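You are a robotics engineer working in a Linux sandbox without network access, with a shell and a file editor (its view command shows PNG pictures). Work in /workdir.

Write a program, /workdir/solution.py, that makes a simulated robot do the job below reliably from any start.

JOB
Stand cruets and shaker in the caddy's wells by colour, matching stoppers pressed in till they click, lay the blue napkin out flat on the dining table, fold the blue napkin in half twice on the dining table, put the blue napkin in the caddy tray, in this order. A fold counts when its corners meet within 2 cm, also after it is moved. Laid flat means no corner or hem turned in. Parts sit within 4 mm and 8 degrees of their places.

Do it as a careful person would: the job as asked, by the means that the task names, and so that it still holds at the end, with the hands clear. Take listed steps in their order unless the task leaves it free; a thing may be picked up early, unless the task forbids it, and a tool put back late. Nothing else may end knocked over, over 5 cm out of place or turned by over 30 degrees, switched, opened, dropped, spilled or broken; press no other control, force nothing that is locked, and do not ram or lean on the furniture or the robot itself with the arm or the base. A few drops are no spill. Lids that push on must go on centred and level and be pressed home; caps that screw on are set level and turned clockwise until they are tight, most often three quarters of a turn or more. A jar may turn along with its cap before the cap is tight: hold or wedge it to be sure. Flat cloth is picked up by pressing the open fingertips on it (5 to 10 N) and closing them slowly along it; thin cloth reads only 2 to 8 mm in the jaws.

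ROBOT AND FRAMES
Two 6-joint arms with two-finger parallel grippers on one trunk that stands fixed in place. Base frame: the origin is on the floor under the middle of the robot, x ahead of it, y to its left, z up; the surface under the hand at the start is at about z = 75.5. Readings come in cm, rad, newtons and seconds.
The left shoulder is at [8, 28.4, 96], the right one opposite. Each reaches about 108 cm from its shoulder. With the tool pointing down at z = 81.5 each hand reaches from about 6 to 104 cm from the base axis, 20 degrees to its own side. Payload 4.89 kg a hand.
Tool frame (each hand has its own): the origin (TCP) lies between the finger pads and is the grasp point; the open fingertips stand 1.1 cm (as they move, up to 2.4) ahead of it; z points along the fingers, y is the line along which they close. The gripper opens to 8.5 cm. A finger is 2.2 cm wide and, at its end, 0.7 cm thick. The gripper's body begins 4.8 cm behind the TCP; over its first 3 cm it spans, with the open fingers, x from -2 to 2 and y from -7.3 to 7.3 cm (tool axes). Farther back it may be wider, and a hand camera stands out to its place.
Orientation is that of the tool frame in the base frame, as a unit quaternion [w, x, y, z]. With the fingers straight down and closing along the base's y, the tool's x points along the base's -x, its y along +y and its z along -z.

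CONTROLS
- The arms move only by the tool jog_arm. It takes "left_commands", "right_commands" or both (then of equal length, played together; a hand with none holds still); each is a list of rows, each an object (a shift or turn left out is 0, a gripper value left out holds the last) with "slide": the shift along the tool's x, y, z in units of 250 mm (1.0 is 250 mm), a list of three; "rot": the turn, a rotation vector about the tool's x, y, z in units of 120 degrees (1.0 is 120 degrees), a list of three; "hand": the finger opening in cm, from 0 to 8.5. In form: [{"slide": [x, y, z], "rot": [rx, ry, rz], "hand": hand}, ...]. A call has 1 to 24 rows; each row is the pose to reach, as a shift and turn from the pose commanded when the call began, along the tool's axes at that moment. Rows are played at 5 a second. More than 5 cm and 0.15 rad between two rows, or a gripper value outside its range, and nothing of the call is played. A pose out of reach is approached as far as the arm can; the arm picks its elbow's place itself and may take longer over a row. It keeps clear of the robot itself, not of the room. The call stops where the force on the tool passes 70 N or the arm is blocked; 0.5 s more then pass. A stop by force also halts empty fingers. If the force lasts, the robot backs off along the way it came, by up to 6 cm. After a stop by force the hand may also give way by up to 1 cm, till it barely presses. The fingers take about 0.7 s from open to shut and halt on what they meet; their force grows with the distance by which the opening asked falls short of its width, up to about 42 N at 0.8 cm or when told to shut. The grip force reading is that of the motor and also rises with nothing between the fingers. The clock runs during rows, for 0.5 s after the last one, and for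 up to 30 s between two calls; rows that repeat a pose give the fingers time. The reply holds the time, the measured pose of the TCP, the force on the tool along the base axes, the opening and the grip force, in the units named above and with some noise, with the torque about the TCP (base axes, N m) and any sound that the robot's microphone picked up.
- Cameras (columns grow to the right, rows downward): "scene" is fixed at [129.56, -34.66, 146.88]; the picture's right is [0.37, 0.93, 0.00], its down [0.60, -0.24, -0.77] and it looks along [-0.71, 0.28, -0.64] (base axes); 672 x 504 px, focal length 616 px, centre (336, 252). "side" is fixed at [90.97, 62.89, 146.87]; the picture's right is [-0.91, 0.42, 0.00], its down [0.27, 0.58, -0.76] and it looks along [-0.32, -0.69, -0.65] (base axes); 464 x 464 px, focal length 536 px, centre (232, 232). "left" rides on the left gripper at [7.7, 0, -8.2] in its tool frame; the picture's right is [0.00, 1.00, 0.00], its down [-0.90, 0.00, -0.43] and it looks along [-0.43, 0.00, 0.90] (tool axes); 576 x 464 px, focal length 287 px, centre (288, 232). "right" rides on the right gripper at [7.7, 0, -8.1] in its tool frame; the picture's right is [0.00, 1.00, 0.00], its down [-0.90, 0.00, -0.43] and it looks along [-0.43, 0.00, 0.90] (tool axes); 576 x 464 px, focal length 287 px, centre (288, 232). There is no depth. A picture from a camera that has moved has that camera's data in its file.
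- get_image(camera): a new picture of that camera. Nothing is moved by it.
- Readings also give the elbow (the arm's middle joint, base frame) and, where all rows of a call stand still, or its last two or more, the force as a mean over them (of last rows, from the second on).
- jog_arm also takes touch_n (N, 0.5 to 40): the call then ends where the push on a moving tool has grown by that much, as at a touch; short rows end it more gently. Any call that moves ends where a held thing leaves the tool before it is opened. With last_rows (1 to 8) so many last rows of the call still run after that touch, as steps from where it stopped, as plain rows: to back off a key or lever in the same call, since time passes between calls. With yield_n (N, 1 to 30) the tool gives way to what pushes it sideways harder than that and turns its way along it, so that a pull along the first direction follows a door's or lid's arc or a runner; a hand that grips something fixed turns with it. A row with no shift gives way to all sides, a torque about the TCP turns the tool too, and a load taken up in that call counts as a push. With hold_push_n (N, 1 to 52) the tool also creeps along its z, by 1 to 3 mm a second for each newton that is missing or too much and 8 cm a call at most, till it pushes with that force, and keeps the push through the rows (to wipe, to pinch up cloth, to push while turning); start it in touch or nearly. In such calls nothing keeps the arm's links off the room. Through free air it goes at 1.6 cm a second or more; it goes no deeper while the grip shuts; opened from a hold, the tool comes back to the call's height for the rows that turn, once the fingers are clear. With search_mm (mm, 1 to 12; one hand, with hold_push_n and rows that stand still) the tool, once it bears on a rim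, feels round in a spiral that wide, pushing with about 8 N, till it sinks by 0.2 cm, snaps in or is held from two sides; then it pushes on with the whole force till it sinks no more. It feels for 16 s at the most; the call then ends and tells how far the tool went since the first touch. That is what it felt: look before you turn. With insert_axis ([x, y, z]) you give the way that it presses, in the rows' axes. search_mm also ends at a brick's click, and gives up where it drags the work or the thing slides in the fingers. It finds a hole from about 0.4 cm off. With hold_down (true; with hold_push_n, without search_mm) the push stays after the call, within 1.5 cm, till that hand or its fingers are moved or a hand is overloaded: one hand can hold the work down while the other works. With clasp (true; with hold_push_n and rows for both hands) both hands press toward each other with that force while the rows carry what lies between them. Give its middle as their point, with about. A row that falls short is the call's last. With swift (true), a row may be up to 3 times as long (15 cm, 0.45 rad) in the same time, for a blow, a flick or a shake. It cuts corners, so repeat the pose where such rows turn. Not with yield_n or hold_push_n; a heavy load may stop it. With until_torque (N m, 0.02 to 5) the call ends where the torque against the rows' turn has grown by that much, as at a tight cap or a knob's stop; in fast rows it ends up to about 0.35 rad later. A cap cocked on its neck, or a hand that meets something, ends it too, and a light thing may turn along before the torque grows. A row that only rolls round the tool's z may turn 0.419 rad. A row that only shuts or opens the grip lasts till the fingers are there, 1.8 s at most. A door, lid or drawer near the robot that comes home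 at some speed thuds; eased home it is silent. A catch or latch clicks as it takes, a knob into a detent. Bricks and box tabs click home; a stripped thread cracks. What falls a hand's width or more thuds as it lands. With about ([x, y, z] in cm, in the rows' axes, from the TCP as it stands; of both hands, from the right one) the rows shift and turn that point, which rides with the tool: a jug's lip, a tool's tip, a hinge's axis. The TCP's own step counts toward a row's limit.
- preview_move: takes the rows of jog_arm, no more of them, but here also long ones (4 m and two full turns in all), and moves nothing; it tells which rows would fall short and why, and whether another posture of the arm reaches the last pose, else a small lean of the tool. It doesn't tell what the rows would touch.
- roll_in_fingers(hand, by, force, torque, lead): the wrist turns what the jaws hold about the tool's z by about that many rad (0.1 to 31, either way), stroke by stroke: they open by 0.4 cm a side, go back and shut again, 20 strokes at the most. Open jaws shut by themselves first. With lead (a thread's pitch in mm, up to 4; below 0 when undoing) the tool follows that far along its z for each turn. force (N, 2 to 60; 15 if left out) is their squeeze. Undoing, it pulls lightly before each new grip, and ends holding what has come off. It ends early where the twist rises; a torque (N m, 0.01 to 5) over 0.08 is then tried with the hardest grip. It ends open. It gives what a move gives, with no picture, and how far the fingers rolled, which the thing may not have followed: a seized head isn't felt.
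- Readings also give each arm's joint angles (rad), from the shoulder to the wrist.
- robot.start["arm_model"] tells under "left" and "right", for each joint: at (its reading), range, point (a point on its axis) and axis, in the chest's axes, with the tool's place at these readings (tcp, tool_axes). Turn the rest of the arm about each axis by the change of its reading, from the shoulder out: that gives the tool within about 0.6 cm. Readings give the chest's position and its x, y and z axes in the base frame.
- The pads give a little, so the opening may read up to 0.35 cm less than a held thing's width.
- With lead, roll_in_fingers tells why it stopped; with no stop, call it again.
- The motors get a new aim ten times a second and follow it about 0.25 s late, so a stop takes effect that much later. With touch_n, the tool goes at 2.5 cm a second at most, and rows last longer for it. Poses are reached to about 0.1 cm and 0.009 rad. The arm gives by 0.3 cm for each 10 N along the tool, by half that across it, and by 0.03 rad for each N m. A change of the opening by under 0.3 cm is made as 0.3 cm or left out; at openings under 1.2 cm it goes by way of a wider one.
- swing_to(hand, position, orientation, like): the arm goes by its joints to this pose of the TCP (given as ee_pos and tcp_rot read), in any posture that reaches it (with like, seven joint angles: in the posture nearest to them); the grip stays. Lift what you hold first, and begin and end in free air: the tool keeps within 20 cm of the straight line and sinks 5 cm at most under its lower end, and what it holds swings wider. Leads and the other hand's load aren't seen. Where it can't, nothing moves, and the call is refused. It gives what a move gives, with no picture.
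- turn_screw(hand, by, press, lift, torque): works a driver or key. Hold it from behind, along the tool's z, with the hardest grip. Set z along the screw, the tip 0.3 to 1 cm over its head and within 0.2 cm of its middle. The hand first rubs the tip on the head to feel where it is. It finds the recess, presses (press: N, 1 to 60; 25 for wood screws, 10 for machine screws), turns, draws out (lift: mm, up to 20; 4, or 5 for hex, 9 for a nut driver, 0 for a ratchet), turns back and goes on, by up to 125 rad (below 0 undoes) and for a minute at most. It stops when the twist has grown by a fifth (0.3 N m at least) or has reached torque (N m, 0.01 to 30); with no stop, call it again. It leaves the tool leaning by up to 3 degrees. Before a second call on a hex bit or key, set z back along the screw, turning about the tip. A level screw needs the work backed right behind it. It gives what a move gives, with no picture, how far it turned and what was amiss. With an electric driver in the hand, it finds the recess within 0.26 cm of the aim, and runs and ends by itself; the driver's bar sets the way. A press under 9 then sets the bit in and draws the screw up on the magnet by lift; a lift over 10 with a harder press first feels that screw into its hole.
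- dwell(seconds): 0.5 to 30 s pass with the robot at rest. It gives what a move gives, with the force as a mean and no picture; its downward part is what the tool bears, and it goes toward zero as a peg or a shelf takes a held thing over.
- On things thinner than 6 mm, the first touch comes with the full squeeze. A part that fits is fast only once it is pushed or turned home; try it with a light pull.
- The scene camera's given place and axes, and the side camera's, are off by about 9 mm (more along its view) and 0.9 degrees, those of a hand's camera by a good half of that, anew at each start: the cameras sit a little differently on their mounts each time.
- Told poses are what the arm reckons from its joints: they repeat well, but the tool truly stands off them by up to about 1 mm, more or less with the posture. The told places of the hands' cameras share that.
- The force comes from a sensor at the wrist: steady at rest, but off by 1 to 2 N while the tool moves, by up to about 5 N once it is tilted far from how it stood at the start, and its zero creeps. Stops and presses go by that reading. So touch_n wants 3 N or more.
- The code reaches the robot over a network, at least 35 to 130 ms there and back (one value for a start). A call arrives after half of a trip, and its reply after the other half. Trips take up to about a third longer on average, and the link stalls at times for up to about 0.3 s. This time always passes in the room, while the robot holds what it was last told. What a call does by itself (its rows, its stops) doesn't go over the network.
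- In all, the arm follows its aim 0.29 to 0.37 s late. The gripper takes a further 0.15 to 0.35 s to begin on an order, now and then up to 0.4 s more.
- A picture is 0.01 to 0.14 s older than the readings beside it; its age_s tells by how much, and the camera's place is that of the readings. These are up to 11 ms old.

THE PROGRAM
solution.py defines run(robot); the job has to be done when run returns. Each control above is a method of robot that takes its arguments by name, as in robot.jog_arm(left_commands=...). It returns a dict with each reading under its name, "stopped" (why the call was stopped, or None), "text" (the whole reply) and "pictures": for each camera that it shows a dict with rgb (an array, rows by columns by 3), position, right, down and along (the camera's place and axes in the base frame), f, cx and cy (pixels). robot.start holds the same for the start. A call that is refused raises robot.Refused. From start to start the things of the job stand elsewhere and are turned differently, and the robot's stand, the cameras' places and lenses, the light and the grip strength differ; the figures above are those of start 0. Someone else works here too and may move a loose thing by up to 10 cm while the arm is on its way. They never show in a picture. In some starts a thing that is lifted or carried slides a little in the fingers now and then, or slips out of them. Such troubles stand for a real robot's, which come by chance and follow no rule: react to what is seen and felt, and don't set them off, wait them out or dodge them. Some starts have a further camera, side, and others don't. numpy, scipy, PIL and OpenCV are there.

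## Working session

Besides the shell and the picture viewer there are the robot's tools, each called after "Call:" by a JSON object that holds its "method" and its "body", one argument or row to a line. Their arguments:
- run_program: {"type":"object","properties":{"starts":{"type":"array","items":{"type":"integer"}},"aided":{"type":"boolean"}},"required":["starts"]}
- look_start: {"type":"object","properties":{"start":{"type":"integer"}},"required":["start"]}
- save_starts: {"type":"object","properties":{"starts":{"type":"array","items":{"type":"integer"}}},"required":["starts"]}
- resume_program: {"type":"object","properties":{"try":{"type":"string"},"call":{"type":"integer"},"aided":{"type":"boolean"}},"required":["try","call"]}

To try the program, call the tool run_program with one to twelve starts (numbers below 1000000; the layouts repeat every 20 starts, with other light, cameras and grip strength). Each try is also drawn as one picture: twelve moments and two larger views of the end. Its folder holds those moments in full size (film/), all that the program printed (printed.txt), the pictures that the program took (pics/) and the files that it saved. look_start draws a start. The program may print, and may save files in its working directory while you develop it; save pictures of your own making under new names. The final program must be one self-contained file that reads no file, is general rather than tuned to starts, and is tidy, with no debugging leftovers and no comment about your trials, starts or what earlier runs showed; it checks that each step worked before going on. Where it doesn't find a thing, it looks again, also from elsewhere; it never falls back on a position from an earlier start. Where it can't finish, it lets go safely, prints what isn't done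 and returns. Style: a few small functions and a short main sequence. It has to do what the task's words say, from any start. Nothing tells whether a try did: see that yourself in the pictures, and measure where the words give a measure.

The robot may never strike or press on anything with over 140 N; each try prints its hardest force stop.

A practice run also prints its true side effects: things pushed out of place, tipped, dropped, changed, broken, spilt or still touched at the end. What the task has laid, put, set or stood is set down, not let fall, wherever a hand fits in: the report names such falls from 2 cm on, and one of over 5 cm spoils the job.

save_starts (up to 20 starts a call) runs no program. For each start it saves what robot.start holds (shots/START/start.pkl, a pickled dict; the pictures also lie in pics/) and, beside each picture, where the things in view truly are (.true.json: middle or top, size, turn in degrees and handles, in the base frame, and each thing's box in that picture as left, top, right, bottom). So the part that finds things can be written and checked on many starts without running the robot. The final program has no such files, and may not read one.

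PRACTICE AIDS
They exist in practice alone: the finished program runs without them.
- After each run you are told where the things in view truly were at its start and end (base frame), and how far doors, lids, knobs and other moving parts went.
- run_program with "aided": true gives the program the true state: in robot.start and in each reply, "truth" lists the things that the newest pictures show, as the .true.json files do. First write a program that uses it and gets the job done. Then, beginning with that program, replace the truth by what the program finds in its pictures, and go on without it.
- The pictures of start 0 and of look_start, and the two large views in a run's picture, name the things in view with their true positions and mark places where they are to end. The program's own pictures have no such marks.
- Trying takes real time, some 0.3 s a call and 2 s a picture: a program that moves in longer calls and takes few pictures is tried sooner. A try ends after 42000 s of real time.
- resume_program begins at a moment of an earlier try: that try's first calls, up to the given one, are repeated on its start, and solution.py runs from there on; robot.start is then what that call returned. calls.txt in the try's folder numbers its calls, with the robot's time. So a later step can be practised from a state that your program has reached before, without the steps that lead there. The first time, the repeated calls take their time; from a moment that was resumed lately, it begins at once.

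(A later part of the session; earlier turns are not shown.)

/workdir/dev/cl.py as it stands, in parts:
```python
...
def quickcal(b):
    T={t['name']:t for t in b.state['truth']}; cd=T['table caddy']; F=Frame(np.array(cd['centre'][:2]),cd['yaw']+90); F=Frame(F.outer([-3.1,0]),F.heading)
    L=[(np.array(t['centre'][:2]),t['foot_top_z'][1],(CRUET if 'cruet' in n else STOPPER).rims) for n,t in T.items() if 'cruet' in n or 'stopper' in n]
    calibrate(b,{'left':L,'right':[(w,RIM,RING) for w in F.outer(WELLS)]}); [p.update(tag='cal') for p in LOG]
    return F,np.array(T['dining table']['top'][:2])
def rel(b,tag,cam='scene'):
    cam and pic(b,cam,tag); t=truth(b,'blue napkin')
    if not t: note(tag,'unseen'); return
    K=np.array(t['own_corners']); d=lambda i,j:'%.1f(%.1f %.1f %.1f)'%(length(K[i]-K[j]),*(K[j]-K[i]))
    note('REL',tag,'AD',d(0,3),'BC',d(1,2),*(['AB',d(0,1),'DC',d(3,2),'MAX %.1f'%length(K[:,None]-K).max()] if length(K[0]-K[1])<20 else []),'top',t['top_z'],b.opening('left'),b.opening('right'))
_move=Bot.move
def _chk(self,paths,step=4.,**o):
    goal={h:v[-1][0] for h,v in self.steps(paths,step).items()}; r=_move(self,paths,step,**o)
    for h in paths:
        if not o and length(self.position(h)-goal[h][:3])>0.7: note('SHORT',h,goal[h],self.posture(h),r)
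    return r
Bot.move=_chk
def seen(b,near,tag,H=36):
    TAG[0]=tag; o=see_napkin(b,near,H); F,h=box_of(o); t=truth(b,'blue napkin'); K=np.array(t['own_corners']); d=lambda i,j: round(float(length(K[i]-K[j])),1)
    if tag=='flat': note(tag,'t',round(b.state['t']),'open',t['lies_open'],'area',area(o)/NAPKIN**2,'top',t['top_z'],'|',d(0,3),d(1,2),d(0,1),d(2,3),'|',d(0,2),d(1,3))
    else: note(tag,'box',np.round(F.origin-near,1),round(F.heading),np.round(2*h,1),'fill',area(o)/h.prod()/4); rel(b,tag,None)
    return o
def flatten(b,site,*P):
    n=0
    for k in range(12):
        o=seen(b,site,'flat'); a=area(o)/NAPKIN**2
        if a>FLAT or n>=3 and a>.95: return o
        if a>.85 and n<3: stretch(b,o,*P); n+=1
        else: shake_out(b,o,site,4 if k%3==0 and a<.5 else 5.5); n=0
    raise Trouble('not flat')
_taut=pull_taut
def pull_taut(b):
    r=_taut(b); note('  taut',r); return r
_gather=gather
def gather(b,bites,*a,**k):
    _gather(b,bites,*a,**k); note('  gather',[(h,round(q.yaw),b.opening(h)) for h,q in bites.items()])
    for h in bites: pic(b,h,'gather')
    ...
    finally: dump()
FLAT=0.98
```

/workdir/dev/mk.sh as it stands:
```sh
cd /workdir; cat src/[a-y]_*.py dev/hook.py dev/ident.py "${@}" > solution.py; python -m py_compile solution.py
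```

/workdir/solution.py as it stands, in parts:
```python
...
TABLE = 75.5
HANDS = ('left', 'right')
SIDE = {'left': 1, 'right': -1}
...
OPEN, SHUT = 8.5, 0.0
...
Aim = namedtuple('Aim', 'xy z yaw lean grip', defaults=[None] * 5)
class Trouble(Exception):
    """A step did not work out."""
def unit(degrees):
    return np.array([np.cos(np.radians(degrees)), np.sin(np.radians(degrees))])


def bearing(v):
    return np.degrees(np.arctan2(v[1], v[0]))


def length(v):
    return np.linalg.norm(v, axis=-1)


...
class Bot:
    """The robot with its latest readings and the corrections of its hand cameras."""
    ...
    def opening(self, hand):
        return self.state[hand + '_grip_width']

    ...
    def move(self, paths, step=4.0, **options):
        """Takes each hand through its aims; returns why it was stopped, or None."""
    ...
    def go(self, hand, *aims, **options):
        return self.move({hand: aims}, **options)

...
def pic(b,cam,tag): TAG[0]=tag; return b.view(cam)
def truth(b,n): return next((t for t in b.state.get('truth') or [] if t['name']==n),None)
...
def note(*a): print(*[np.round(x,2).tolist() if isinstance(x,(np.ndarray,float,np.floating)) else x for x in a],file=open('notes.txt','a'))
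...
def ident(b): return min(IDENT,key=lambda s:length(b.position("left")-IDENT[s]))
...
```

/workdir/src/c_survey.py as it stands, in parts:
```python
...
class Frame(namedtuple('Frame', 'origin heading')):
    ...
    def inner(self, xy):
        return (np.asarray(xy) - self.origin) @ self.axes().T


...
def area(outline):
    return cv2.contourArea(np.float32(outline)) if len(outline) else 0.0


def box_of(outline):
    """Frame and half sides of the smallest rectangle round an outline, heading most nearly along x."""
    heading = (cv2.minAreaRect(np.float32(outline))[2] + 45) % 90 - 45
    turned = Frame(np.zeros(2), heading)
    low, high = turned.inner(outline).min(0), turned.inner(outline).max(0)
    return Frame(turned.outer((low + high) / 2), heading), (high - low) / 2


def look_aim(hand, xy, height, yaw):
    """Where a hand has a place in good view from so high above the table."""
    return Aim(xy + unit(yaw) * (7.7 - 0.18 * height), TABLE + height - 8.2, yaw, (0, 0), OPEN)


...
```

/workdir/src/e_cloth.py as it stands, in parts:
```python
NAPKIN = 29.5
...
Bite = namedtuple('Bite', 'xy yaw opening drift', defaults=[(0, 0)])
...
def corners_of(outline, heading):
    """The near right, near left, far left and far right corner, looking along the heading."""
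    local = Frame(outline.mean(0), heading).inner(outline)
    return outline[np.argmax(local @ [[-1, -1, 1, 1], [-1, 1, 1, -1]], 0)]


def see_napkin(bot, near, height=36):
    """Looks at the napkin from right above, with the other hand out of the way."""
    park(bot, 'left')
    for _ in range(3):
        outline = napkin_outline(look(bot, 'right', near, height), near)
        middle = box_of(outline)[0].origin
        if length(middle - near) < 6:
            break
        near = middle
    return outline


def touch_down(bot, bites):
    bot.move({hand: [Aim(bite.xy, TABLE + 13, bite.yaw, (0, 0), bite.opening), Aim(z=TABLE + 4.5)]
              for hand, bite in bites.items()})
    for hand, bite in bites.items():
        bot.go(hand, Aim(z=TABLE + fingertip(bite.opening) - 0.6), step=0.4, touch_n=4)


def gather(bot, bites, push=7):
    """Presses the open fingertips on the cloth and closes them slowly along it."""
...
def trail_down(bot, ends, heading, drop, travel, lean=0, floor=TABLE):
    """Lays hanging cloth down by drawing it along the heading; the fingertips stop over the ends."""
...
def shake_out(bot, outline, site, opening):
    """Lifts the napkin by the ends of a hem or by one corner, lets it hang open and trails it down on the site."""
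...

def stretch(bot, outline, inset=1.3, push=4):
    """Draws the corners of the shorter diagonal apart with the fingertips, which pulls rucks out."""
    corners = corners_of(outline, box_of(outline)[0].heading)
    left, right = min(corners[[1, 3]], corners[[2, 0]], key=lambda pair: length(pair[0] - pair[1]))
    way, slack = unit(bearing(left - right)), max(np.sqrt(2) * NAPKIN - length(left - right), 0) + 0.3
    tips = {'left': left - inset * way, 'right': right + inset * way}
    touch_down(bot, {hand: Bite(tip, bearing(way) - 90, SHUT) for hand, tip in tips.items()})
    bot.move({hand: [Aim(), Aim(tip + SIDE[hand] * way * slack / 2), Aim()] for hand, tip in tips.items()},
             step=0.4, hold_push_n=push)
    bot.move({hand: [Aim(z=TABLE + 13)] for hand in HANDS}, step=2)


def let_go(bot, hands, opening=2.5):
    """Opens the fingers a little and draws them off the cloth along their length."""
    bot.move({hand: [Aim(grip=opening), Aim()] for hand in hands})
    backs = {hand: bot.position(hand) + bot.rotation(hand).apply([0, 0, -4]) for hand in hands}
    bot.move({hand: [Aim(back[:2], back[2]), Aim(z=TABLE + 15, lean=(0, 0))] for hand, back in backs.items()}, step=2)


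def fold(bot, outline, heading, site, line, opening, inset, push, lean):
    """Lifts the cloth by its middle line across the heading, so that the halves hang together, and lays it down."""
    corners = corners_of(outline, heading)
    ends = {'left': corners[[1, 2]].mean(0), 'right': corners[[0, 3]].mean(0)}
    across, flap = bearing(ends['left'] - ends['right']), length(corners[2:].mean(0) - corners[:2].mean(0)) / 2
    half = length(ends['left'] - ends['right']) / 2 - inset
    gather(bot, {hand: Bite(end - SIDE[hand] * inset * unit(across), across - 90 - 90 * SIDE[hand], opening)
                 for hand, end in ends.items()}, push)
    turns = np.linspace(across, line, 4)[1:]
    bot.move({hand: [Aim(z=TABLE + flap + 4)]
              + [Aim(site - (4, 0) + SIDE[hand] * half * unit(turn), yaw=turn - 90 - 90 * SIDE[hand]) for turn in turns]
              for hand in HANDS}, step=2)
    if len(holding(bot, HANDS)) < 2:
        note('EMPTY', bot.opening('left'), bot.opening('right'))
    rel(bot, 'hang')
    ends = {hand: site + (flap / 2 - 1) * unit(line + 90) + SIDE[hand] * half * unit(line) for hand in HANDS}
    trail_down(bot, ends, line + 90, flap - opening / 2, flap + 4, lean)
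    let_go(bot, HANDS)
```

Call:
{"method": "run_program", "body": {
  "starts": [0,2,12,18],
  "aided": true
}}

```text
start 0: the program ran to its end; ended at 820 s after 350 calls; force stops 0; side effects: none; picture: runs/027_start0/film.png
truly, at the start (base frame, cm): table caddy middle [66.0, -36.0, 77.0], turned -90.0 degrees; soy cruet middle [63.3, 21.5, 80.0], turned -90.0 degrees; vinegar cruet middle [70.8, 30.5, 80.0], turned -90.0 degrees; chili cruet middle [70.8, 21.5, 80.0], turned -90.0 degrees; sesame shaker middle [63.3, 30.5, 79.2], turned -90.0 degrees; black stopper middle [55.8, 31.6, 77.0], turned -90.0 degrees; white stopper middle [55.8, 20.6, 77.0], turned -90.0 degrees; red stopper middle [55.8, 26.1, 77.0], turned -90.0 degrees; blue napkin middle [66.5, -2.9, 77.4], its own corners [[57.6, -9.1, 75.7], [60.0, -0.1, 75.6], [64.3, 11.3, 77.3], [77.2, -8.7, 75.6]], 33% lying open; dining table top [85.0, -5.0, 75.5], turned 90.0 degrees; caddy tray top [62.9, -36.0, 76.1], turned -90.0 degrees; yellow drying tray middle [62.8, 26.0, 76.0], turned -90.0 degrees
truly, at the end (base frame, cm): table caddy middle [66.0, -36.0, 77.0], turned -90.0 degrees; soy cruet middle [63.3, 21.5, 80.0], turned -90.0 degrees; vinegar cruet middle [70.8, 30.5, 80.0], turned -90.0 degrees; chili cruet middle [70.8, 21.5, 80.0], turned -90.0 degrees; sesame shaker middle [63.3, 30.5, 79.2], turned -90.0 degrees; black stopper middle [55.8, 31.6, 77.0], turned -90.0 degrees; white stopper middle [55.8, 20.6, 77.0], turned -90.0 degrees; red stopper middle [55.8, 26.1, 77.0], turned -90.0 degrees; blue napkin middle [63.8, -7.1, 75.7], its own corners [[47.6, -20.1, 75.6], [51.0, 9.3, 75.7], [80.4, 5.4, 75.6], [76.1, -23.6, 75.8]], 99%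 lying open; dining table top [85.0, -5.0, 75.5], turned 90.0 degrees; caddy tray top [62.9, -36.0, 76.1], turned -90.0 degrees; yellow drying tray middle [62.8, 26.0, 76.0], turned -90.0 degrees

start 2: the program ran to its end; ended at 813 s after 350 calls; force stops 0; side effects: none; picture: runs/027_start2/film.png
truly, at the start (base frame, cm): table caddy middle [76.0, -36.0, 77.0], turned -90.0 degrees; soy cruet middle [74.6, 22.7, 80.0], turned -91.0 degrees; vinegar cruet middle [82.2, 31.7, 80.0], turned -91.0 degrees; chili cruet middle [82.1, 22.7, 80.0], turned -91.0 degrees; sesame shaker middle [74.7, 31.7, 79.2], turned -91.0 degrees; black stopper middle [67.2, 32.8, 77.0], turned -91.0 degrees; white stopper middle [67.1, 21.8, 77.0], turned -91.0 degrees; red stopper middle [67.2, 27.3, 77.0], turned -91.0 degrees; blue napkin middle [76.5, -2.9, 77.4], its own corners [[67.6, -9.1, 75.7], [70.0, -0.1, 75.6], [74.3, 11.3, 77.3], [87.2, -8.7, 75.6]], 33% lying open; dining table top [95.0, -5.0, 75.5], turned 90.0 degrees; caddy tray top [72.9, -36.0, 76.1], turned -90.0 degrees; yellow drying tray middle [74.2, 27.2, 76.0], turned -91.0 degrees
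truly, at the end (base frame, cm): table caddy middle [76.0, -36.0, 77.0], turned -90.0 degrees; soy cruet middle [74.6, 22.7, 80.0], turned -91.0 degrees; vinegar cruet middle [82.2, 31.7, 80.0], turned -91.0 degrees; chili cruet middle [82.1, 22.7, 80.0], turned -91.0 degrees; sesame shaker middle [74.7, 31.7, 79.2], turned -91.0 degrees; black stopper middle [67.2, 32.8, 77.0], turned -91.0 degrees; white stopper middle [67.1, 21.8, 77.0], turned -91.0 degrees; red stopper middle [67.2, 27.3, 77.0], turned -91.0 degrees; blue napkin middle [71.7, -5.9, 75.6], its own corners [[53.6, -16.4, 75.6], [61.4, 12.3, 75.7], [89.6, 4.4, 75.6], [81.9, -23.9, 75.8]], 100% lying open; dining table top [95.0, -5.0, 75.5], turned 90.0 degrees; caddy tray top [72.9, -36.0, 76.1], turned -90.0 degrees; yellow drying tray middle [74.2, 27.2, 76.0], turned -91.0 degrees

start 12: the program ran to its end; ended at 839 s after 350 calls; force stops 0; side effects: none; picture: runs/027_start12/film.png
truly, at the start (base frame, cm): table caddy middle [70.0, -27.4, 77.0], turned -95.0 degrees; soy cruet middle [68.0, 32.0, 80.0], turned -116.0 degrees; vinegar cruet middle [78.7, 36.8, 80.0], turned -116.0 degrees; chili cruet middle [74.8, 28.7, 80.0], turned -116.0 degrees; sesame shaker middle [71.9, 40.1, 79.2], turned -116.0 degrees; black stopper middle [65.6, 44.3, 77.0], turned -116.0 degrees; white stopper middle [60.8, 34.4, 77.0], turned -116.0 degrees; red stopper middle [63.2, 39.3, 77.0], turned -116.0 degrees; blue napkin middle [71.5, 7.1, 77.4], its own corners [[62.6, 0.9, 75.7], [65.0, 9.9, 75.6], [69.3, 21.3, 77.3], [82.2, 1.3, 75.6]], 33% lying open; dining table top [90.0, 5.0, 75.5], turned 90.0 degrees; caddy tray top [66.9, -27.2, 76.1], turned -95.0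 degrees; yellow drying tray middle [69.5, 36.3, 76.0], turned -116.0 degrees
truly, at the end (base frame, cm): table caddy middle [70.0, -27.4, 77.0], turned -95.0 degrees; soy cruet middle [68.0, 32.0, 80.0], turned -116.0 degrees; vinegar cruet middle [78.7, 36.8, 80.0], turned -116.0 degrees; chili cruet middle [74.8, 28.7, 80.0], turned -116.0 degrees; sesame shaker middle [71.9, 40.1, 79.2], turned -116.0 degrees; black stopper middle [65.6, 44.3, 77.0], turned -116.0 degrees; white stopper middle [60.8, 34.4, 77.0], turned -116.0 degrees; red stopper middle [63.2, 39.3, 77.0], turned -116.0 degrees; blue napkin middle [63.3, 4.2, 75.6], its own corners [[46.0, -7.6, 75.3], [51.5, 21.4, 75.8], [80.5, 15.8, 75.6], [74.7, -13.0, 76.0]], 100% lying open; dining table top [90.0, 5.0, 75.5], turned 90.0 degrees; caddy tray top [66.9, -27.2, 76.1], turned -95.0 degrees; yellow drying tray middle [69.5, 36.3, 76.0], turned -116.0 degrees

start 18: the program ran to its end; ended at 789 s after 350 calls; force stops 0; side effects: none; picture: runs/027_start18/film.png
truly, at the start (base frame, cm): table caddy middle [66.0, -26.0, 77.0], turned -90.0 degrees; soy cruet middle [65.1, 32.7, 80.0], turned -78.0 degrees; vinegar cruet middle [70.6, 43.0, 80.0], turned -78.0 degrees; chili cruet middle [72.5, 34.2, 80.0], turned -78.0 degrees; sesame shaker middle [63.3, 41.5, 79.2], turned -78.0 degrees; black stopper middle [55.7, 40.9, 77.0], turned -78.0 degrees; white stopper middle [58.0, 30.1, 77.0], turned -78.0 degrees; red stopper middle [56.9, 35.5, 77.0], turned -78.0 degrees; blue napkin middle [66.5, 7.1, 77.4], its own corners [[57.6, 0.9, 75.7], [60.0, 9.9, 75.6], [64.3, 21.3, 77.3], [77.2, 1.3, 75.6]], 33% lying open; dining table top [85.0, 5.0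, 75.5], turned 90.0 degrees; caddy tray top [62.9, -26.0, 76.1], turned -90.0 degrees; yellow drying tray middle [63.7, 37.0, 76.0], turned -78.0 degrees
truly, at the end (base frame, cm): table caddy middle [66.0, -26.0, 77.0], turned -90.0 degrees; soy cruet middle [64.9, 33.2, 80.0], turned -80.0 degrees; vinegar cruet middle [70.7, 43.4, 80.0], turned -80.0 degrees; chili cruet middle [72.3, 34.5, 80.0], turned -80.0 degrees; sesame shaker middle [63.3, 42.0, 79.2], turned -80.0 degrees; black stopper middle [55.7, 41.6, 77.0], turned -80.0 degrees; white stopper middle [57.7, 30.8, 77.0], turned -80.0 degrees; red stopper middle [56.7, 36.2, 77.0], turned -80.0 degrees; blue napkin middle [65.9, 5.6, 75.6], its own corners [[45.8, 0.0, 75.6], [60.5, 25.8, 75.6], [86.1, 11.0, 75.9], [71.0, -14.3, 76.1]], 100% lying open; dining table top [85.0, 5.0, 75.5], turned 90.0 degrees; caddy tray top [62.9, -26.0, 76.1], turned -90.0 degrees; yellow drying tray middle [63.6, 37.5, 76.0], turned -80.0 degrees
```

```bash
cd /workdir; grep -h -v BITE runs/027*/notes.txt | cut -c1-150; grep -h BITE runs/027*/notes.txt | sort -k2,2n -k3,3n -k4,4n | awk '{k=$2" "$3" "$4; if(k!=p){printf "\n%-9s",k}; p=k; printf " | %s %s/%s w%s i%s",substr($5,1,1),$7,$9,$14,$16}'
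```

```text
flat t 24 open 0.33 area 0.33 top 81.7 | 19.6 12.3 9.3 23.9 | 21.5 19.2
  gather [('left', 52, 0.2), ('right', 40, 0.25)]
  taut 22.37
flat t 75 open 0.95 area 0.94 top 76.7 | 28.4 27.9 28.5 28.0 | 40.4 39.3
flat t 106 open 1.0 area 0.97 top 76.2 | 29.3 29.4 29.6 29.2 | 41.6 41.5
flat t 135 open 1.0 area 0.97 top 76.2 | 29.2 29.5 29.7 29.2 | 41.6 41.6
SHORT left [60.83, 6.44, 80.47, -84.65, -0.82, 0.29] [60.71, 6.55, 79.18, -84.73, -0.42, 0.22] None
SHORT right [63.21, -18.65, 80.51, 95.68, 0.15, 0.17] [63.16, -18.64, 79.34, 95.84, 0.39, 0.26] None
SHORT left [60.71, 6.55, 76.88, -84.73, -0.42, 0.22] [60.75, 6.52, 77.96, -84.57, -0.65, 0.13] None
SHORT right [63.16, -18.64, 77.04, 95.84, 0.39, 0.26] [63.22, -18.62, 78.04, 95.68, 0.07, 0.25] None
SHORT left [55.83, 6.42, 80.47, -86.11, -0.49, 0.15] [55.73, 6.51, 79.31, -86.11, -0.25, 0.07] None
SHORT right [57.68, -18.85, 80.51, 93.81, -0.25, 0.07] [57.51, -18.95, 79.4, 93.81, 0.16, 0.17] None
SHORT left [55.73, 6.51, 77.01, -86.11, -0.25, 0.07] [55.81, 6.48, 77.97, -86.19, -0.49, 0.15] None
SHORT right [57.51, -18.95, 77.1, 93.81, 0.16, 0.17] [57.58, -18.9, 77.99, 93.81, -0.01, 0.16] None
SHORT left [59.22, 6.65, 80.48, -88.54, -0.08, -0.24] [59.21, 6.77, 79.7, -88.38, -0.08, -0.41] None
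flat t 356 open 1.0 area 0.95 top 76.2 | 29.1 29.5 29.7 29.4 | 41.6 41.6
SHORT left [64.33, 6.36, 80.47, -89.68, -0.57, 0.08] [64.24, 6.51, 79.15, -89.68, -0.32, -0.0] None
SHORT right [63.93, -19.04, 80.53, 89.68, -0.4, 0.08] [63.87, -19.08, 79.35, 89.68, -0.08, 0.08] None
SHORT left [64.24, 6.51, 76.85, -89.68, -0.32, -0.0] [64.27, 6.48, 77.96, -89.68, -0.57, 0.08] None
SHORT right [63.87, -19.08, 77.05, 89.68, -0.08, 0.08] [63.9, -19.05, 78.06, 89.84, -0.41, 0.08] None
SHORT right [53.55, -18.58, 80.52, 86.51, -0.0, -0.16] [53.53, -18.63, 79.81, 86.51, 0.24, -0.25] None
flat t 585 open 1.0 area 0.98 top 76.3 | 29.1 29.5 29.6 29.2 | 41.5 41.5
SHORT right [56.8, -18.6, 77.97, 86.44, -0.08, 0.08] [57.04, -18.5, 78.65, 86.51, -0.89, 0.11] None
SHORT left [61.96, 6.35, 80.48, -93.97, -0.41, -0.23] [61.9, 6.4, 79.75, -93.97, -0.17, -0.16] None
SHORT right [60.24, -18.99, 80.51, 85.79, -0.17, -0.16] [60.18, -19.04, 79.76, 85.79, 0.07, -0.25] None
SHORT left [67.44, 5.59, 80.48, -96.97, -0.4, 0.11] [67.36, 5.66, 79.61, -96.97, -0.16, 0.01] None
SHORT right [64.18, -19.53, 80.5, 82.71, -0.25, -0.07] [64.08, -19.63, 79.78, 82.71, 0.24, -0.1] None
flat t 820 open 0.99 area 0.98 top 76.3 | 28.7 29.7 29.6 29.3 | 41.5 41.4
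flat t 25 open 0.33 area 0.33 top 81.7 | 19.6 12.3 9.3 23.9 | 21.5 19.2
  gather [('left', 51, 0.31), ('right', 40, 0.21)]
  taut 22.13
flat t 75 open 0.94 area 0.93 top 76.9 | 27.0 28.3 28.8 28.1 | 40.2 39.2
flat t 107 open 1.0 area 0.99 top 76.3 | 29.2 29.5 29.5 29.1 | 41.5 41.3
flat t 136 open 1.0 area 0.99 top 76.3 | 29.2 29.5 29.6 29.0 | 41.5 41.5
SHORT left [65.86, 15.93, 80.54, -83.68, -0.26, 0.23] [65.75, 15.97, 79.76, -83.51, -0.1, 0.4] None
SHORT right [68.48, -9.21, 80.51, 96.0, -0.35, 0.47] [68.34, -9.23, 79.77, 96.0, 0.05, 0.57] None
SHORT left [60.7, 15.55, 80.55, -85.54, -0.48, -0.18] [60.59, 15.59, 79.8, -85.54, -0.16, -0.17] stopped in row 3 (right hand): the held thing left th
SHORT right [62.89, -9.72, 80.53, 94.62, -0.17, 0.16] [62.8, -9.79, 79.82, 94.62, 0.16, 0.17] stopped in row 3 (right hand): the held thing left the t
SHORT left [64.62, 16.11, 80.53, -88.22, -0.48, -0.17] [64.42, 16.14, 79.29, -88.22, -0.16, -0.16] None
SHORT right [65.38, -9.19, 80.49, 91.62, -0.48, -0.17] [65.14, -9.29, 79.2, 91.62, 0.0, -0.16] None
SHORT left [64.42, 16.14, 76.99, -88.22, -0.16, -0.16] [64.45, 16.1, 78.05, -88.38, -0.4, -0.09] None
SHORT right [65.14, -9.29, 76.9, 91.62, 0.0, -0.16] [65.19, -9.24, 78.02, 91.62, -0.24, 0.08] None
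flat t 373 open 1.0 area 0.98 top 76.1 | 29.2 29.7 29.7 29.2 | 41.7 41.7
flat t 600 open 1.0 area 0.96 top 76.2 | 29.4 29.4 29.7 29.3 | 41.7 41.5
SHORT left [71.19, 16.27, 80.54, -101.28, -0.73, -0.01] [71.14, 16.3, 79.3, -101.28, -0.25, -0.06] None
SHORT right [66.32, -8.41, 80.5, 78.72, -0.5, -0.11] [66.22, -8.54, 79.21, 78.72, -0.02, -0.16] None
SHORT left [71.14, 16.3, 77.0, -101.28, -0.25, -0.06] [71.12, 16.28, 78.03, -101.28, -0.57, -0.02] None
SHORT right [66.22, -8.54, 76.91, 78.72, -0.02, -0.16] [66.27, -8.5, 77.98, 78.72, -0.25, -0.06] None
SHORT right [59.21, -7.8, 80.51, 77.91, -0.25, -0.05] [59.05, -7.85, 79.75, 77.91, 0.0, 0.0] None
SHORT right [62.08, -8.61, 80.49, 74.63, -0.27, -0.21] [61.99, -8.66, 79.75, 74.56, -0.02, -0.16] None
flat t 839 open 1.0 area 0.9 top 76.1 | 29.2 29.5 29.5 29.4 | 41.7 41.5
flat t 25 open 0.33 area 0.33 top 81.7 | 19.6 12.3 9.3 23.9 | 21.5 19.2
  gather [('left', 51, 0.16), ('right', 39, 0.2)]
  taut 23.49
flat t 65 open 0.95 area 0.94 top 77.2 | 28.6 28.1 28.8 26.3 | 40.1 38.9
flat t 93 open 1.0 area 0.99 top 76.4 | 29.5 29.5 29.6 29.1 | 41.8 41.4
flat t 121 open 1.0 area 0.99 top 76.3 | 29.5 29.6 29.7 29.2 | 41.8 41.6
SHORT left [56.4, 16.73, 80.57, -85.06, -0.18, 0.32] [56.3, 16.71, 79.49, -84.89, 0.07, 0.25] None
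SHORT right [58.56, -8.46, 80.61, 94.78, -0.65, -0.03] [58.36, -8.53, 79.47, 94.78, -0.25, 0.07] None
SHORT left [56.3, 16.71, 77.19, -84.89, 0.07, 0.25] [56.35, 16.78, 78.08, -84.97, -0.18, 0.32] None
SHORT right [58.36, -8.53, 77.17, 94.78, -0.25, 0.07] [58.43, -8.51, 78.2, 94.78, -0.41, 0.06] None
SHORT left [60.01, 18.49, 80.57, -90.81, -0.48, 0.33] [59.94, 18.53, 79.37, -90.81, -0.16, 0.33] stopped in row 3 (right hand): the held thing left th
SHORT right [59.62, -6.92, 80.57, 89.03, 0.0, 0.16] [59.53, -7.07, 79.39, 89.03, 0.0, 0.16] stopped in row 3 (right hand): the held thing left the too
SHORT left [59.94, 18.53, 77.07, -90.81, -0.16, 0.33] [59.99, 18.5, 78.11, -90.81, -0.4, 0.25] None
SHORT right [59.53, -7.07, 77.09, 89.03, 0.0, 0.16] [59.54, -7.03, 78.03, 89.03, -0.08, 0.08] None
flat t 340 open 0.99 area 0.97 top 76.2 | 29.5 28.6 29.7 29.3 | 41.4 41.4
SHORT right [69.17, -7.24, 80.56, 81.89, -0.17, -0.15] [69.05, -7.23, 79.84, 81.89, 0.15, -0.17] None
SHORT left [66.47, 18.72, 80.57, -99.08, -0.22, 0.26] [66.41, 18.74, 79.79, -99.08, -0.06, 0.25] None
SHORT right [62.19, -6.32, 80.57, 80.18, -0.18, -0.15] [62.1, -6.42, 79.83, 80.18, 0.07, -0.09] None
SHORT right [62.1, -6.42, 77.53, 80.18, 0.07, -0.09] [62.17, -6.44, 78.44, 80.18, -0.07, 0.09] None
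flat t 561 open 1.0 area 0.99 top 76.1 | 29.1 29.4 29.7 29.4 | 41.8 41.4
SHORT left [63.35, 19.73, 80.56, -106.51, -0.09, -0.07] [63.27, 19.78, 79.83, -106.58, -0.09, -0.07] stopped in row 3 (right hand): the held thing lef
SHORT right [56.04, -4.57, 80.55, 73.07, -0.32, -0.53] [55.88, -4.7, 79.78, 73.17, 0.18, -0.44] stopped in row 3 (right hand): the held thing left the
SHORT left [73.84, 16.61, 80.59, -108.96, -0.48, 0.08] [73.73, 16.6, 79.33, -108.96, -0.25, -0.04] None
SHORT right [65.42, -7.15, 80.58, 71.04, -0.53, -0.24] [65.41, -7.29, 79.34, 71.04, -0.35, -0.11] None
SHORT left [73.73, 16.6, 77.03, -108.96, -0.25, -0.04] [73.8, 16.59, 78.09, -108.96, -0.35, -0.11] None
SHORT right [65.41, -7.29, 77.04, 71.04, -0.35, -0.11] [65.54, -7.19, 78.17, 71.04, -0.67, -0.05] None
SHORT left [68.29, 18.77, 80.58, -111.51, -0.19, -0.13] [68.13, 18.84, 79.74, -111.51, -0.12, -0.22] None
SHORT right [58.86, -4.95, 80.56, 68.65, -0.12, -0.22] [58.76, -4.99, 79.84, 68.56, 0.13, -0.19] None
SHORT left [68.13, 18.84, 77.44, -111.51, -0.12, -0.22] [68.15, 18.81, 78.16, -111.51, -0.12, -0.22] None
flat t 789 open 1.0 area 1.0 top 76.2 | 29.0 29.6 29.7 29.5 | 41.8 41.5
flat t 24 open 0.33 area 0.33 top 81.7 | 19.6 12.3 9.3 23.9 | 21.5 19.2
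  gather [('left', 52, 0.4), ('right', 38, 0.24)]
  taut 22.54
flat t 75 open 0.93 area 0.93 top 76.9 | 26.8 28.3 28.9 27.8 | 40.2 38.8
flat t 107 open 1.0 area 0.99 top 76.2 | 29.2 29.6 29.5 29.2 | 41.8 41.3
flat t 136 open 1.0 area 0.99 top 76.2 | 29.2 29.7 29.6 29.3 | 41.6 41.6
SHORT left [76.04, 6.46, 80.6, -85.54, -0.81, -0.03] [75.81, 6.57, 79.24, -85.54, 0.07, 0.25] None
SHORT right [77.91, -18.74, 80.49, 94.46, -0.56, -0.1] [77.77, -18.8, 79.12, 94.46, 0.01, -0.16] None
SHORT left [75.81, 6.57, 76.94, -85.54, 0.07, 0.25] [75.84, 6.57, 78.11, -85.54, -0.32, -0.17] None
SHORT right [77.77, -18.8, 76.82, 94.46, 0.01, -0.16] [77.81, -18.77, 78.0, 94.46, -0.48, -0.18] None
flat t 366 open 0.99 area 0.97 top 76.2 | 28.8 29.6 29.7 29.3 | 41.5 41.4
SHORT left [73.35, 6.2, 80.61, -85.87, -0.48, -0.18] [73.27, 6.27, 79.77, -85.79, -0.24, -0.09] None
SHORT right [74.75, -19.23, 80.54, 93.56, -0.4, -0.09] [74.69, -19.27, 79.75, 93.56, 0.0, 0.0] None
SHORT left [79.28, 6.54, 80.59, -93.08, -0.4, 0.25] [79.27, 6.65, 79.15, -93.08, -0.16, 0.17] None
SHORT right [77.88, -18.61, 80.51, 87.0, -0.49, -0.31] [77.88, -18.63, 79.14, 87.0, -0.17, -0.16] None
SHORT left [79.27, 6.65, 76.85, -93.08, -0.16, 0.17] [79.26, 6.61, 78.1, -93.08, -0.4, 0.09] None
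SHORT right [77.88, -18.63, 76.84, 87.0, -0.17, -0.16] [77.91, -18.61, 77.99, 87.0, -0.41, -0.07] None
flat t 596 open 0.99 area 0.98 top 76.2 | 29.0 29.4 29.6 29.2 | 41.5 41.4
SHORT left [77.75, 6.84, 80.61, -99.08, -0.5, -0.12] [77.76, 6.9, 79.85, -99.24, -0.06, 0.25] None
SHORT right [73.6, -18.15, 80.5, 80.59, -0.4, 0.11] [73.64, -18.24, 79.67, 80.51, -0.35, -0.3] None
SHORT left [71.54, 7.67, 80.59, -99.08, -0.07, 0.09] [71.43, 7.75, 79.81, -99.08, 0.01, 0.16] None
SHORT right [67.47, -17.3, 80.51, 80.76, -0.48, 0.04] [67.35, -17.37, 79.79, 80.83, -0.15, 0.17] None
SHORT left [77.15, 6.57, 80.61, -103.97, -0.32, 0.04] [77.05, 6.62, 79.77, -103.97, 0.02, 0.16] stopped in row 3 (left hand): the held thing left the 
flat t 813 open 1.0 area 0.96 top 76.3 | 29.3 29.3 29.7 29.3 | 41.6 41.6

3 7 1     | l 0.4/0.5 w0.0 i-5.5 | l 1.3/1.4 w0.21 i-4.7 | l 1.6/1.4 w0.2 i-4.0 | l 1.6/1.9 w0.16 i2.1 | r 0.7/0.4 w0.0 i3.0 | r 0.8/1.1 w0.12 i8.7 | r 1.2/1.5 w0.21 i0.3 | r 1.4/1.1 w0.2 i0.2
3 15 1    | l 1.3/1.7 w0.08 i-19.4 | l 1.4/1.8 w0.17 i-13.4 | l 1.7/1.1 w0.16 i-1.4 | l 1.7/1.1 w0.16 i-7.9 | r 1.8/1.3 w0.16 i1.2 | r 2.1/1.0 w0.2 i13.0 | r 2.4/0.5 w0.0 i1.4 | r 2.4/0.6 w0.08 i9.7
3 25 1    | l 1.4/1.0 w0.16 i-4.8 | l 1.4/1.5 w0.13 i-17.5 | l 1.7/1.2 w1.31 i0.6 | l 1.7/1.3 w0.11 i-18.4 | r 1.2/0.8 w1.31 i21.0 | r 1.3/1.4 w0.0 i19.8 | r 2.1/1.3 w0.16 i19.1 | r 2.6/0.8 w0.17 i22.6
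4 7 1     | l 1.3/1.6 w0.2 i3.4 | l 1.4/2.1 w0.0 i-9.6 | l 1.8/1.6 w0.2 i-2.2 | l 2.0/3.8 w0.21 i-4.9 | r 1.1/1.8 w0.19 i10.1 | r 1.4/2.2 w0.21 i2.7 | r 1.5/1.4 w0.2 i9.0 | r 3.8/1.7 w0.2 i8.5
4 15 1    | l 1.8/1.2 w0.19 i-13.7 | l 1.9/1.5 w0.2 i-2.1 | l 1.9/1.7 w0.23 i-7.1 | l 2.0/1.2 w0.2 i-7.5 | r 1.8/1.4 w0.19 i9.5 | r 1.8/1.6 w0.23 i9.2 | r 2.0/1.6 w0.2 i5.6 | r 2.1/1.5 w0.2 i7.9
4 25 1    | l 0.9/0.5 w2.96 i-16.2 | l 1.8/1.7 w0.2 i-16.7 | l 1.9/1.8 w0.16 i-7.2 | l 2.0/1.6 w0.19 i-19.7 | r 0.8/0.4 w3.04 i13.2 | r 1.8/1.6 w0.19 i14.4 | r 1.8/1.6 w0.17 i3.4 | r 2.0/1.7 w0.2 i16.0
5.5 7 0   | l 2.3/2.3 w0.2 i-4.5 | l 2.6/2.7 w0.23 i0.8 | l 2.8/2.3 w0.2 i0.5 | l 2.8/3.6 w0.19 i-3.6 | r 2.4/2.2 w0.91 i6.1 | r 2.6/2.3 w0.2 i5.5 | r 2.7/2.6 w0.23 i1.9 | r 2.8/2.1 w0.2 i3.4
5.5 7 1   | l 2.3/1.1 w0.23 i-3.2 | l 2.3/3.5 w0.2 i-0.1 | l 2.5/3.0 w0.2 i3.6 | l 3.0/2.7 w0.24 i-1.8 | r 2.1/2.5 w0.16 i2.2 | r 2.6/1.2 w0.23 i-2.2 | r 2.7/2.2 w0.2 i0.8 | r 2.8/3.1 w0.24 i1.8
5.5 15 1  | l 2.5/3.1 w0.2 i-6.0 | l 2.6/3.5 w0.24 i-5.6 | l 2.8/2.4 w0.24 i-3.0 | l 2.9/3.4 w0.23 i-5.1 | r 2.4/1.8 w0.2 i4.8 | r 2.5/2.3 w0.23 i4.9 | r 2.6/2.7 w0.24 i7.1 | r 2.7/2.5 w0.24 i5.6
5.5 25 1  | l 2.2/2.2 w0.92 i-12.4 | l 2.8/2.9 w0.21 i-11.3 | l 3.0/2.1 w0.19 i-12.7 | l 3.0/2.6 w0.25 i-11.7 | r 2.5/2.5 w0.2 i12.8 | r 2.8/2.1 w0.19 i12.1 | r 2.8/2.2 w0.2 i10.3 | r 3.1/2.2 w0.21 i13.0
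8.5 8 1   | l 3.3/3.5 w0.28 i-3.3 | l 3.3/3.8 w0.21 i-1.7 | l 4.2/3.9 w0.32 i-4.8 | l 4.3/5.8 w0.24 i-1.3 | r 3.8/3.9 w0.32 i6.5 | r 3.9/3.5 w0.31 i1.5 | r 3.9/3.9 w0.23 i0.7 | r 4.2/3.6 w0.2 i2.8
8.5 15 1  | l 3.9/3.8 w0.29 i-7.4 | l 4.1/3.8 w0.2 i0.4 | l 4.2/5.0 w0.29 i-4.8 | l 4.3/4.6 w0.31 i-6.2 | r 4.0/4.0 w0.32 i4.2 | r 4.1/3.6 w0.31 i0.5 | r 4.3/4.1 w0.29 i1.4 | r 4.3/4.1 w0.24 i5.4
```

```bash
cd /workdir; python - <<'E'
s=open('src/e_cloth.py').read()
a=s.index('def stretch'); b=s.index('def let_go')
s=s[:a]+'''def stretch(bot, corners):
    """Draws opposite corners apart with the fingertips till the diagonals have their length."""
    for left, right in sorted((corners[[1, 3]], corners[[2, 0]]), key=lambda pair: length(pair[0] - pair[1])):
        way, slack = unit(bearing(left - right)), np.sqrt(2) * NAPKIN - length(left - right)
        if slack < 0.5:
            continue
        tips = {'left': left - 1.3 * way, 'right': right + 1.3 * way}
        touch_down(bot, {hand: Bite(tip, bearing(way) - 90, SHUT) for hand, tip in tips.items()})
        bot.move({hand: [Aim(), Aim(tip + SIDE[hand] * way * slack / 2), Aim()] for hand, tip in tips.items()},
                 step=0.4, hold_push_n=4)
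        bot.move({hand: [Aim(z=TABLE + 8)] for hand in HANDS}, step=2)


def flaw(outline, sides):
    """How far an outline is from a rectangle with these sides at the worst place."""
    frame, half = box_of(outline)
    return max(abs(np.sort(2 * half) - np.sort(sides)).max(), -(abs(frame.inner(outline)) - half).max(1).min(),
               *(length(frame.inner(outline) - half * signs).min() / 1.4 for signs in ((1, 1), (1, -1), (-1, 1), (-1, -1))))


'''+s[b:]
s=s.replace("def see_napkin(bot, near, height=36)","def see_napkin(bot, near, height=40)")
s=s.replace("Bite(end - SIDE[hand] * inset * unit(across), across","Bite(end - SIDE[hand] * inset * unit(across) + (0.25, 0), across")
open('src/e_cloth.py','w').write(s)
s=open('src/c_survey.py').read()
s=s.replace("(7.7 - 0.18 * height)","(7.7 - 0.24 * height)")
open('src/c_survey.py','w').write(s)
s=open('dev/cl.py').read()
a=s.index('_move=Bot.move'); b=s.index('def seen')
s=s[:a]+'''_move=Bot.move
def _chk(self,paths,step=4.,**o):
    r=_move(self,paths,step,**o)
    if r and 'touch_n' not in o: note('STOP',r[:70])
    return r
Bot.move=_chk
'''+s[b:]
a=s.index('def flatten'); b=s.index('_taut=pull')
s=s[:a]+'''def flatten(b,site):
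    n=0
    for k in range(8):
        o=seen(b,site,'flat'); a=area(o)/NAPKIN**2
        if flaw(o,[NAPKIN]*2)<FLAT+.2*n: return o
        if a>.85 and n<3: stretch(b,corners_of(o,box_of(o)[0].heading)); n+=1
        else: shake_out(b,o,site,4 if k%3==0 and a<.5 else 5.5); n=0
    raise Trouble('not flat')
'''+s[b:]
s=s.replace("FLAT=0.98","FLAT=0.6").replace("H=36","H=40").replace("'area',area(o)/NAPKIN**2,'top',t['top_z'],'|',d(0,3),d(1,2),d(0,1),d(2,3),'|',d(0,2),d(1,3))","'area',area(o)/NAPKIN**2,'flaw',flaw(o,[NAPKIN]*2),'diag',d(0,2),d(1,3))")
a=s.index('def rel'); b=s.index('_move=Bot.move')
s=s[:a]+'''def rel(b,tag,cam='scene'):
    cam and pic(b,cam,tag); t=truth(b,'blue napkin')
    if not t: note(tag,'unseen'); return
    K=np.array(t['own_corners']); hang='hang' in tag
    if length(K[:,None]-K).max()>24 and length(K[0]-K[3])<12 and length(K[1]-K[2])<12:
        v=unit(bearing(K[1]-K[0])); u=unit(bearing(v)+90)
        txt=' '.join('%s(%.1f %.1f)'%(n,d[2] if hang else d[:2]@u,d[:2]@v) for n,d in (('AD',K[3]-K[0]),('BC',K[2]-K[1])))
    else:
        D=K-np.median(K,0); txt=' '.join('%s(%.1f %.1f)'%(n,d[2] if hang else d[0],d[1]) for n,d in zip('ABCD',D))+' MAX %.1f'%length(K[:,None]-K).max()
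    note(' ',tag,txt,*([b.opening('left'),b.opening('right')] if b.opening('right')<5 else ['top',t['top_z']]))
'''+s[b:]
s=s.replace("    else: note(tag,'box',np.round(F.origin-near,1),round(F.heading),np.round(2*h,1),'fill',area(o)/h.prod()/4); rel(b,tag,None)","    else: rel(b,tag+' %.1fx%.1f'%tuple(2*h),None)")
s=s.replace("note('  gather',[(h,round(q.yaw),b.opening(h)) for h,q in bites.items()])","note('  gather',*[b.opening(h) for h in bites])").replace("note('  taut',r);","")
open('dev/cl.py','w').write(s)
E
cat > dev/e34.py <<'E'
def carry(b,site,kind,inner,W,pin,push,o):
    A,B,C,D=Q=corners_of(o,box_of(o)[0].heading)
    if kind=='corner': p,u,hd,L=D,unit(bearing(D-B)),-45,20.5
    if kind=='spine': p,u,hd,L=(A+B)/2,unit(bearing(A+B-C-D)),180,14.5
    yaw=lambda h:(h+45)%180-135
    gather(b,{'right':Bite(p+u*(W/2-inner),yaw(bearing(u)),W,-u*W/2*pin)},push); rel(b,'pinch3',None)
    b.go('right',Aim(z=TABLE+L+5),Aim(site,yaw=yaw(hd)),step=2); rel(b,'hang3')
    trail_down(b,{'right':site+(L/2-inner/2)*unit(hd)},hd,L-inner,L,20); pic(b,'right','down3'); let_go(b,['right'])
    return seen(b,site,'moved',30)
def job(b):
    s=ident(b)
    V={0:(4,15,'spine',3.5,4,1,15),2:(5,15,'corner',4.5,7,1,15),8:(6,15,'spine',4.5,4,0,15),9:(5,20,'corner',6.5,5,0,18),15:(7,15,'spine',4.5,5,1,15),18:(6,20,'corner',7,8,1,20)}[s]; note(V); W2,P2,*K=V
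    caddy,tb=quickcal(b); e=tb[0]-40; site=np.array([e+17.5,tb[1]+0.5])
    o=flatten(b,site)
    fold(b,o,box_of(o)[0].heading,site,45,4,2,16,30)
    o=seen(b,site,'half')
    fold(b,o,box_of(o)[0].heading%90,site,90,W2,1.7,P2,30)
    o=seen(b,site,'quarter',30)
    for k in range(3):
        o=carry(b,site,*K,o); Q=np.array(truth(b,'blue napkin')['own_corners'])
        if length(Q[:,None]-Q).max()>7: break
E
sh dev/mk.sh dev/cl.py dev/e34.py; sed -i 's/^FLAT=0.6/FLAT=99/' solution.py; python dev/mock.py 0; sh dev/mk.sh dev/cl.py dev/e34.py; sed -i 's/if a>.85 and/if a>.1 and/' solution.py; python dev/mock.py 0;  sh dev/mk.sh dev/cl.py dev/e34.py
```

```text
mock ok 67 calls
TROUBLE not flat
mock ok 142 calls
```

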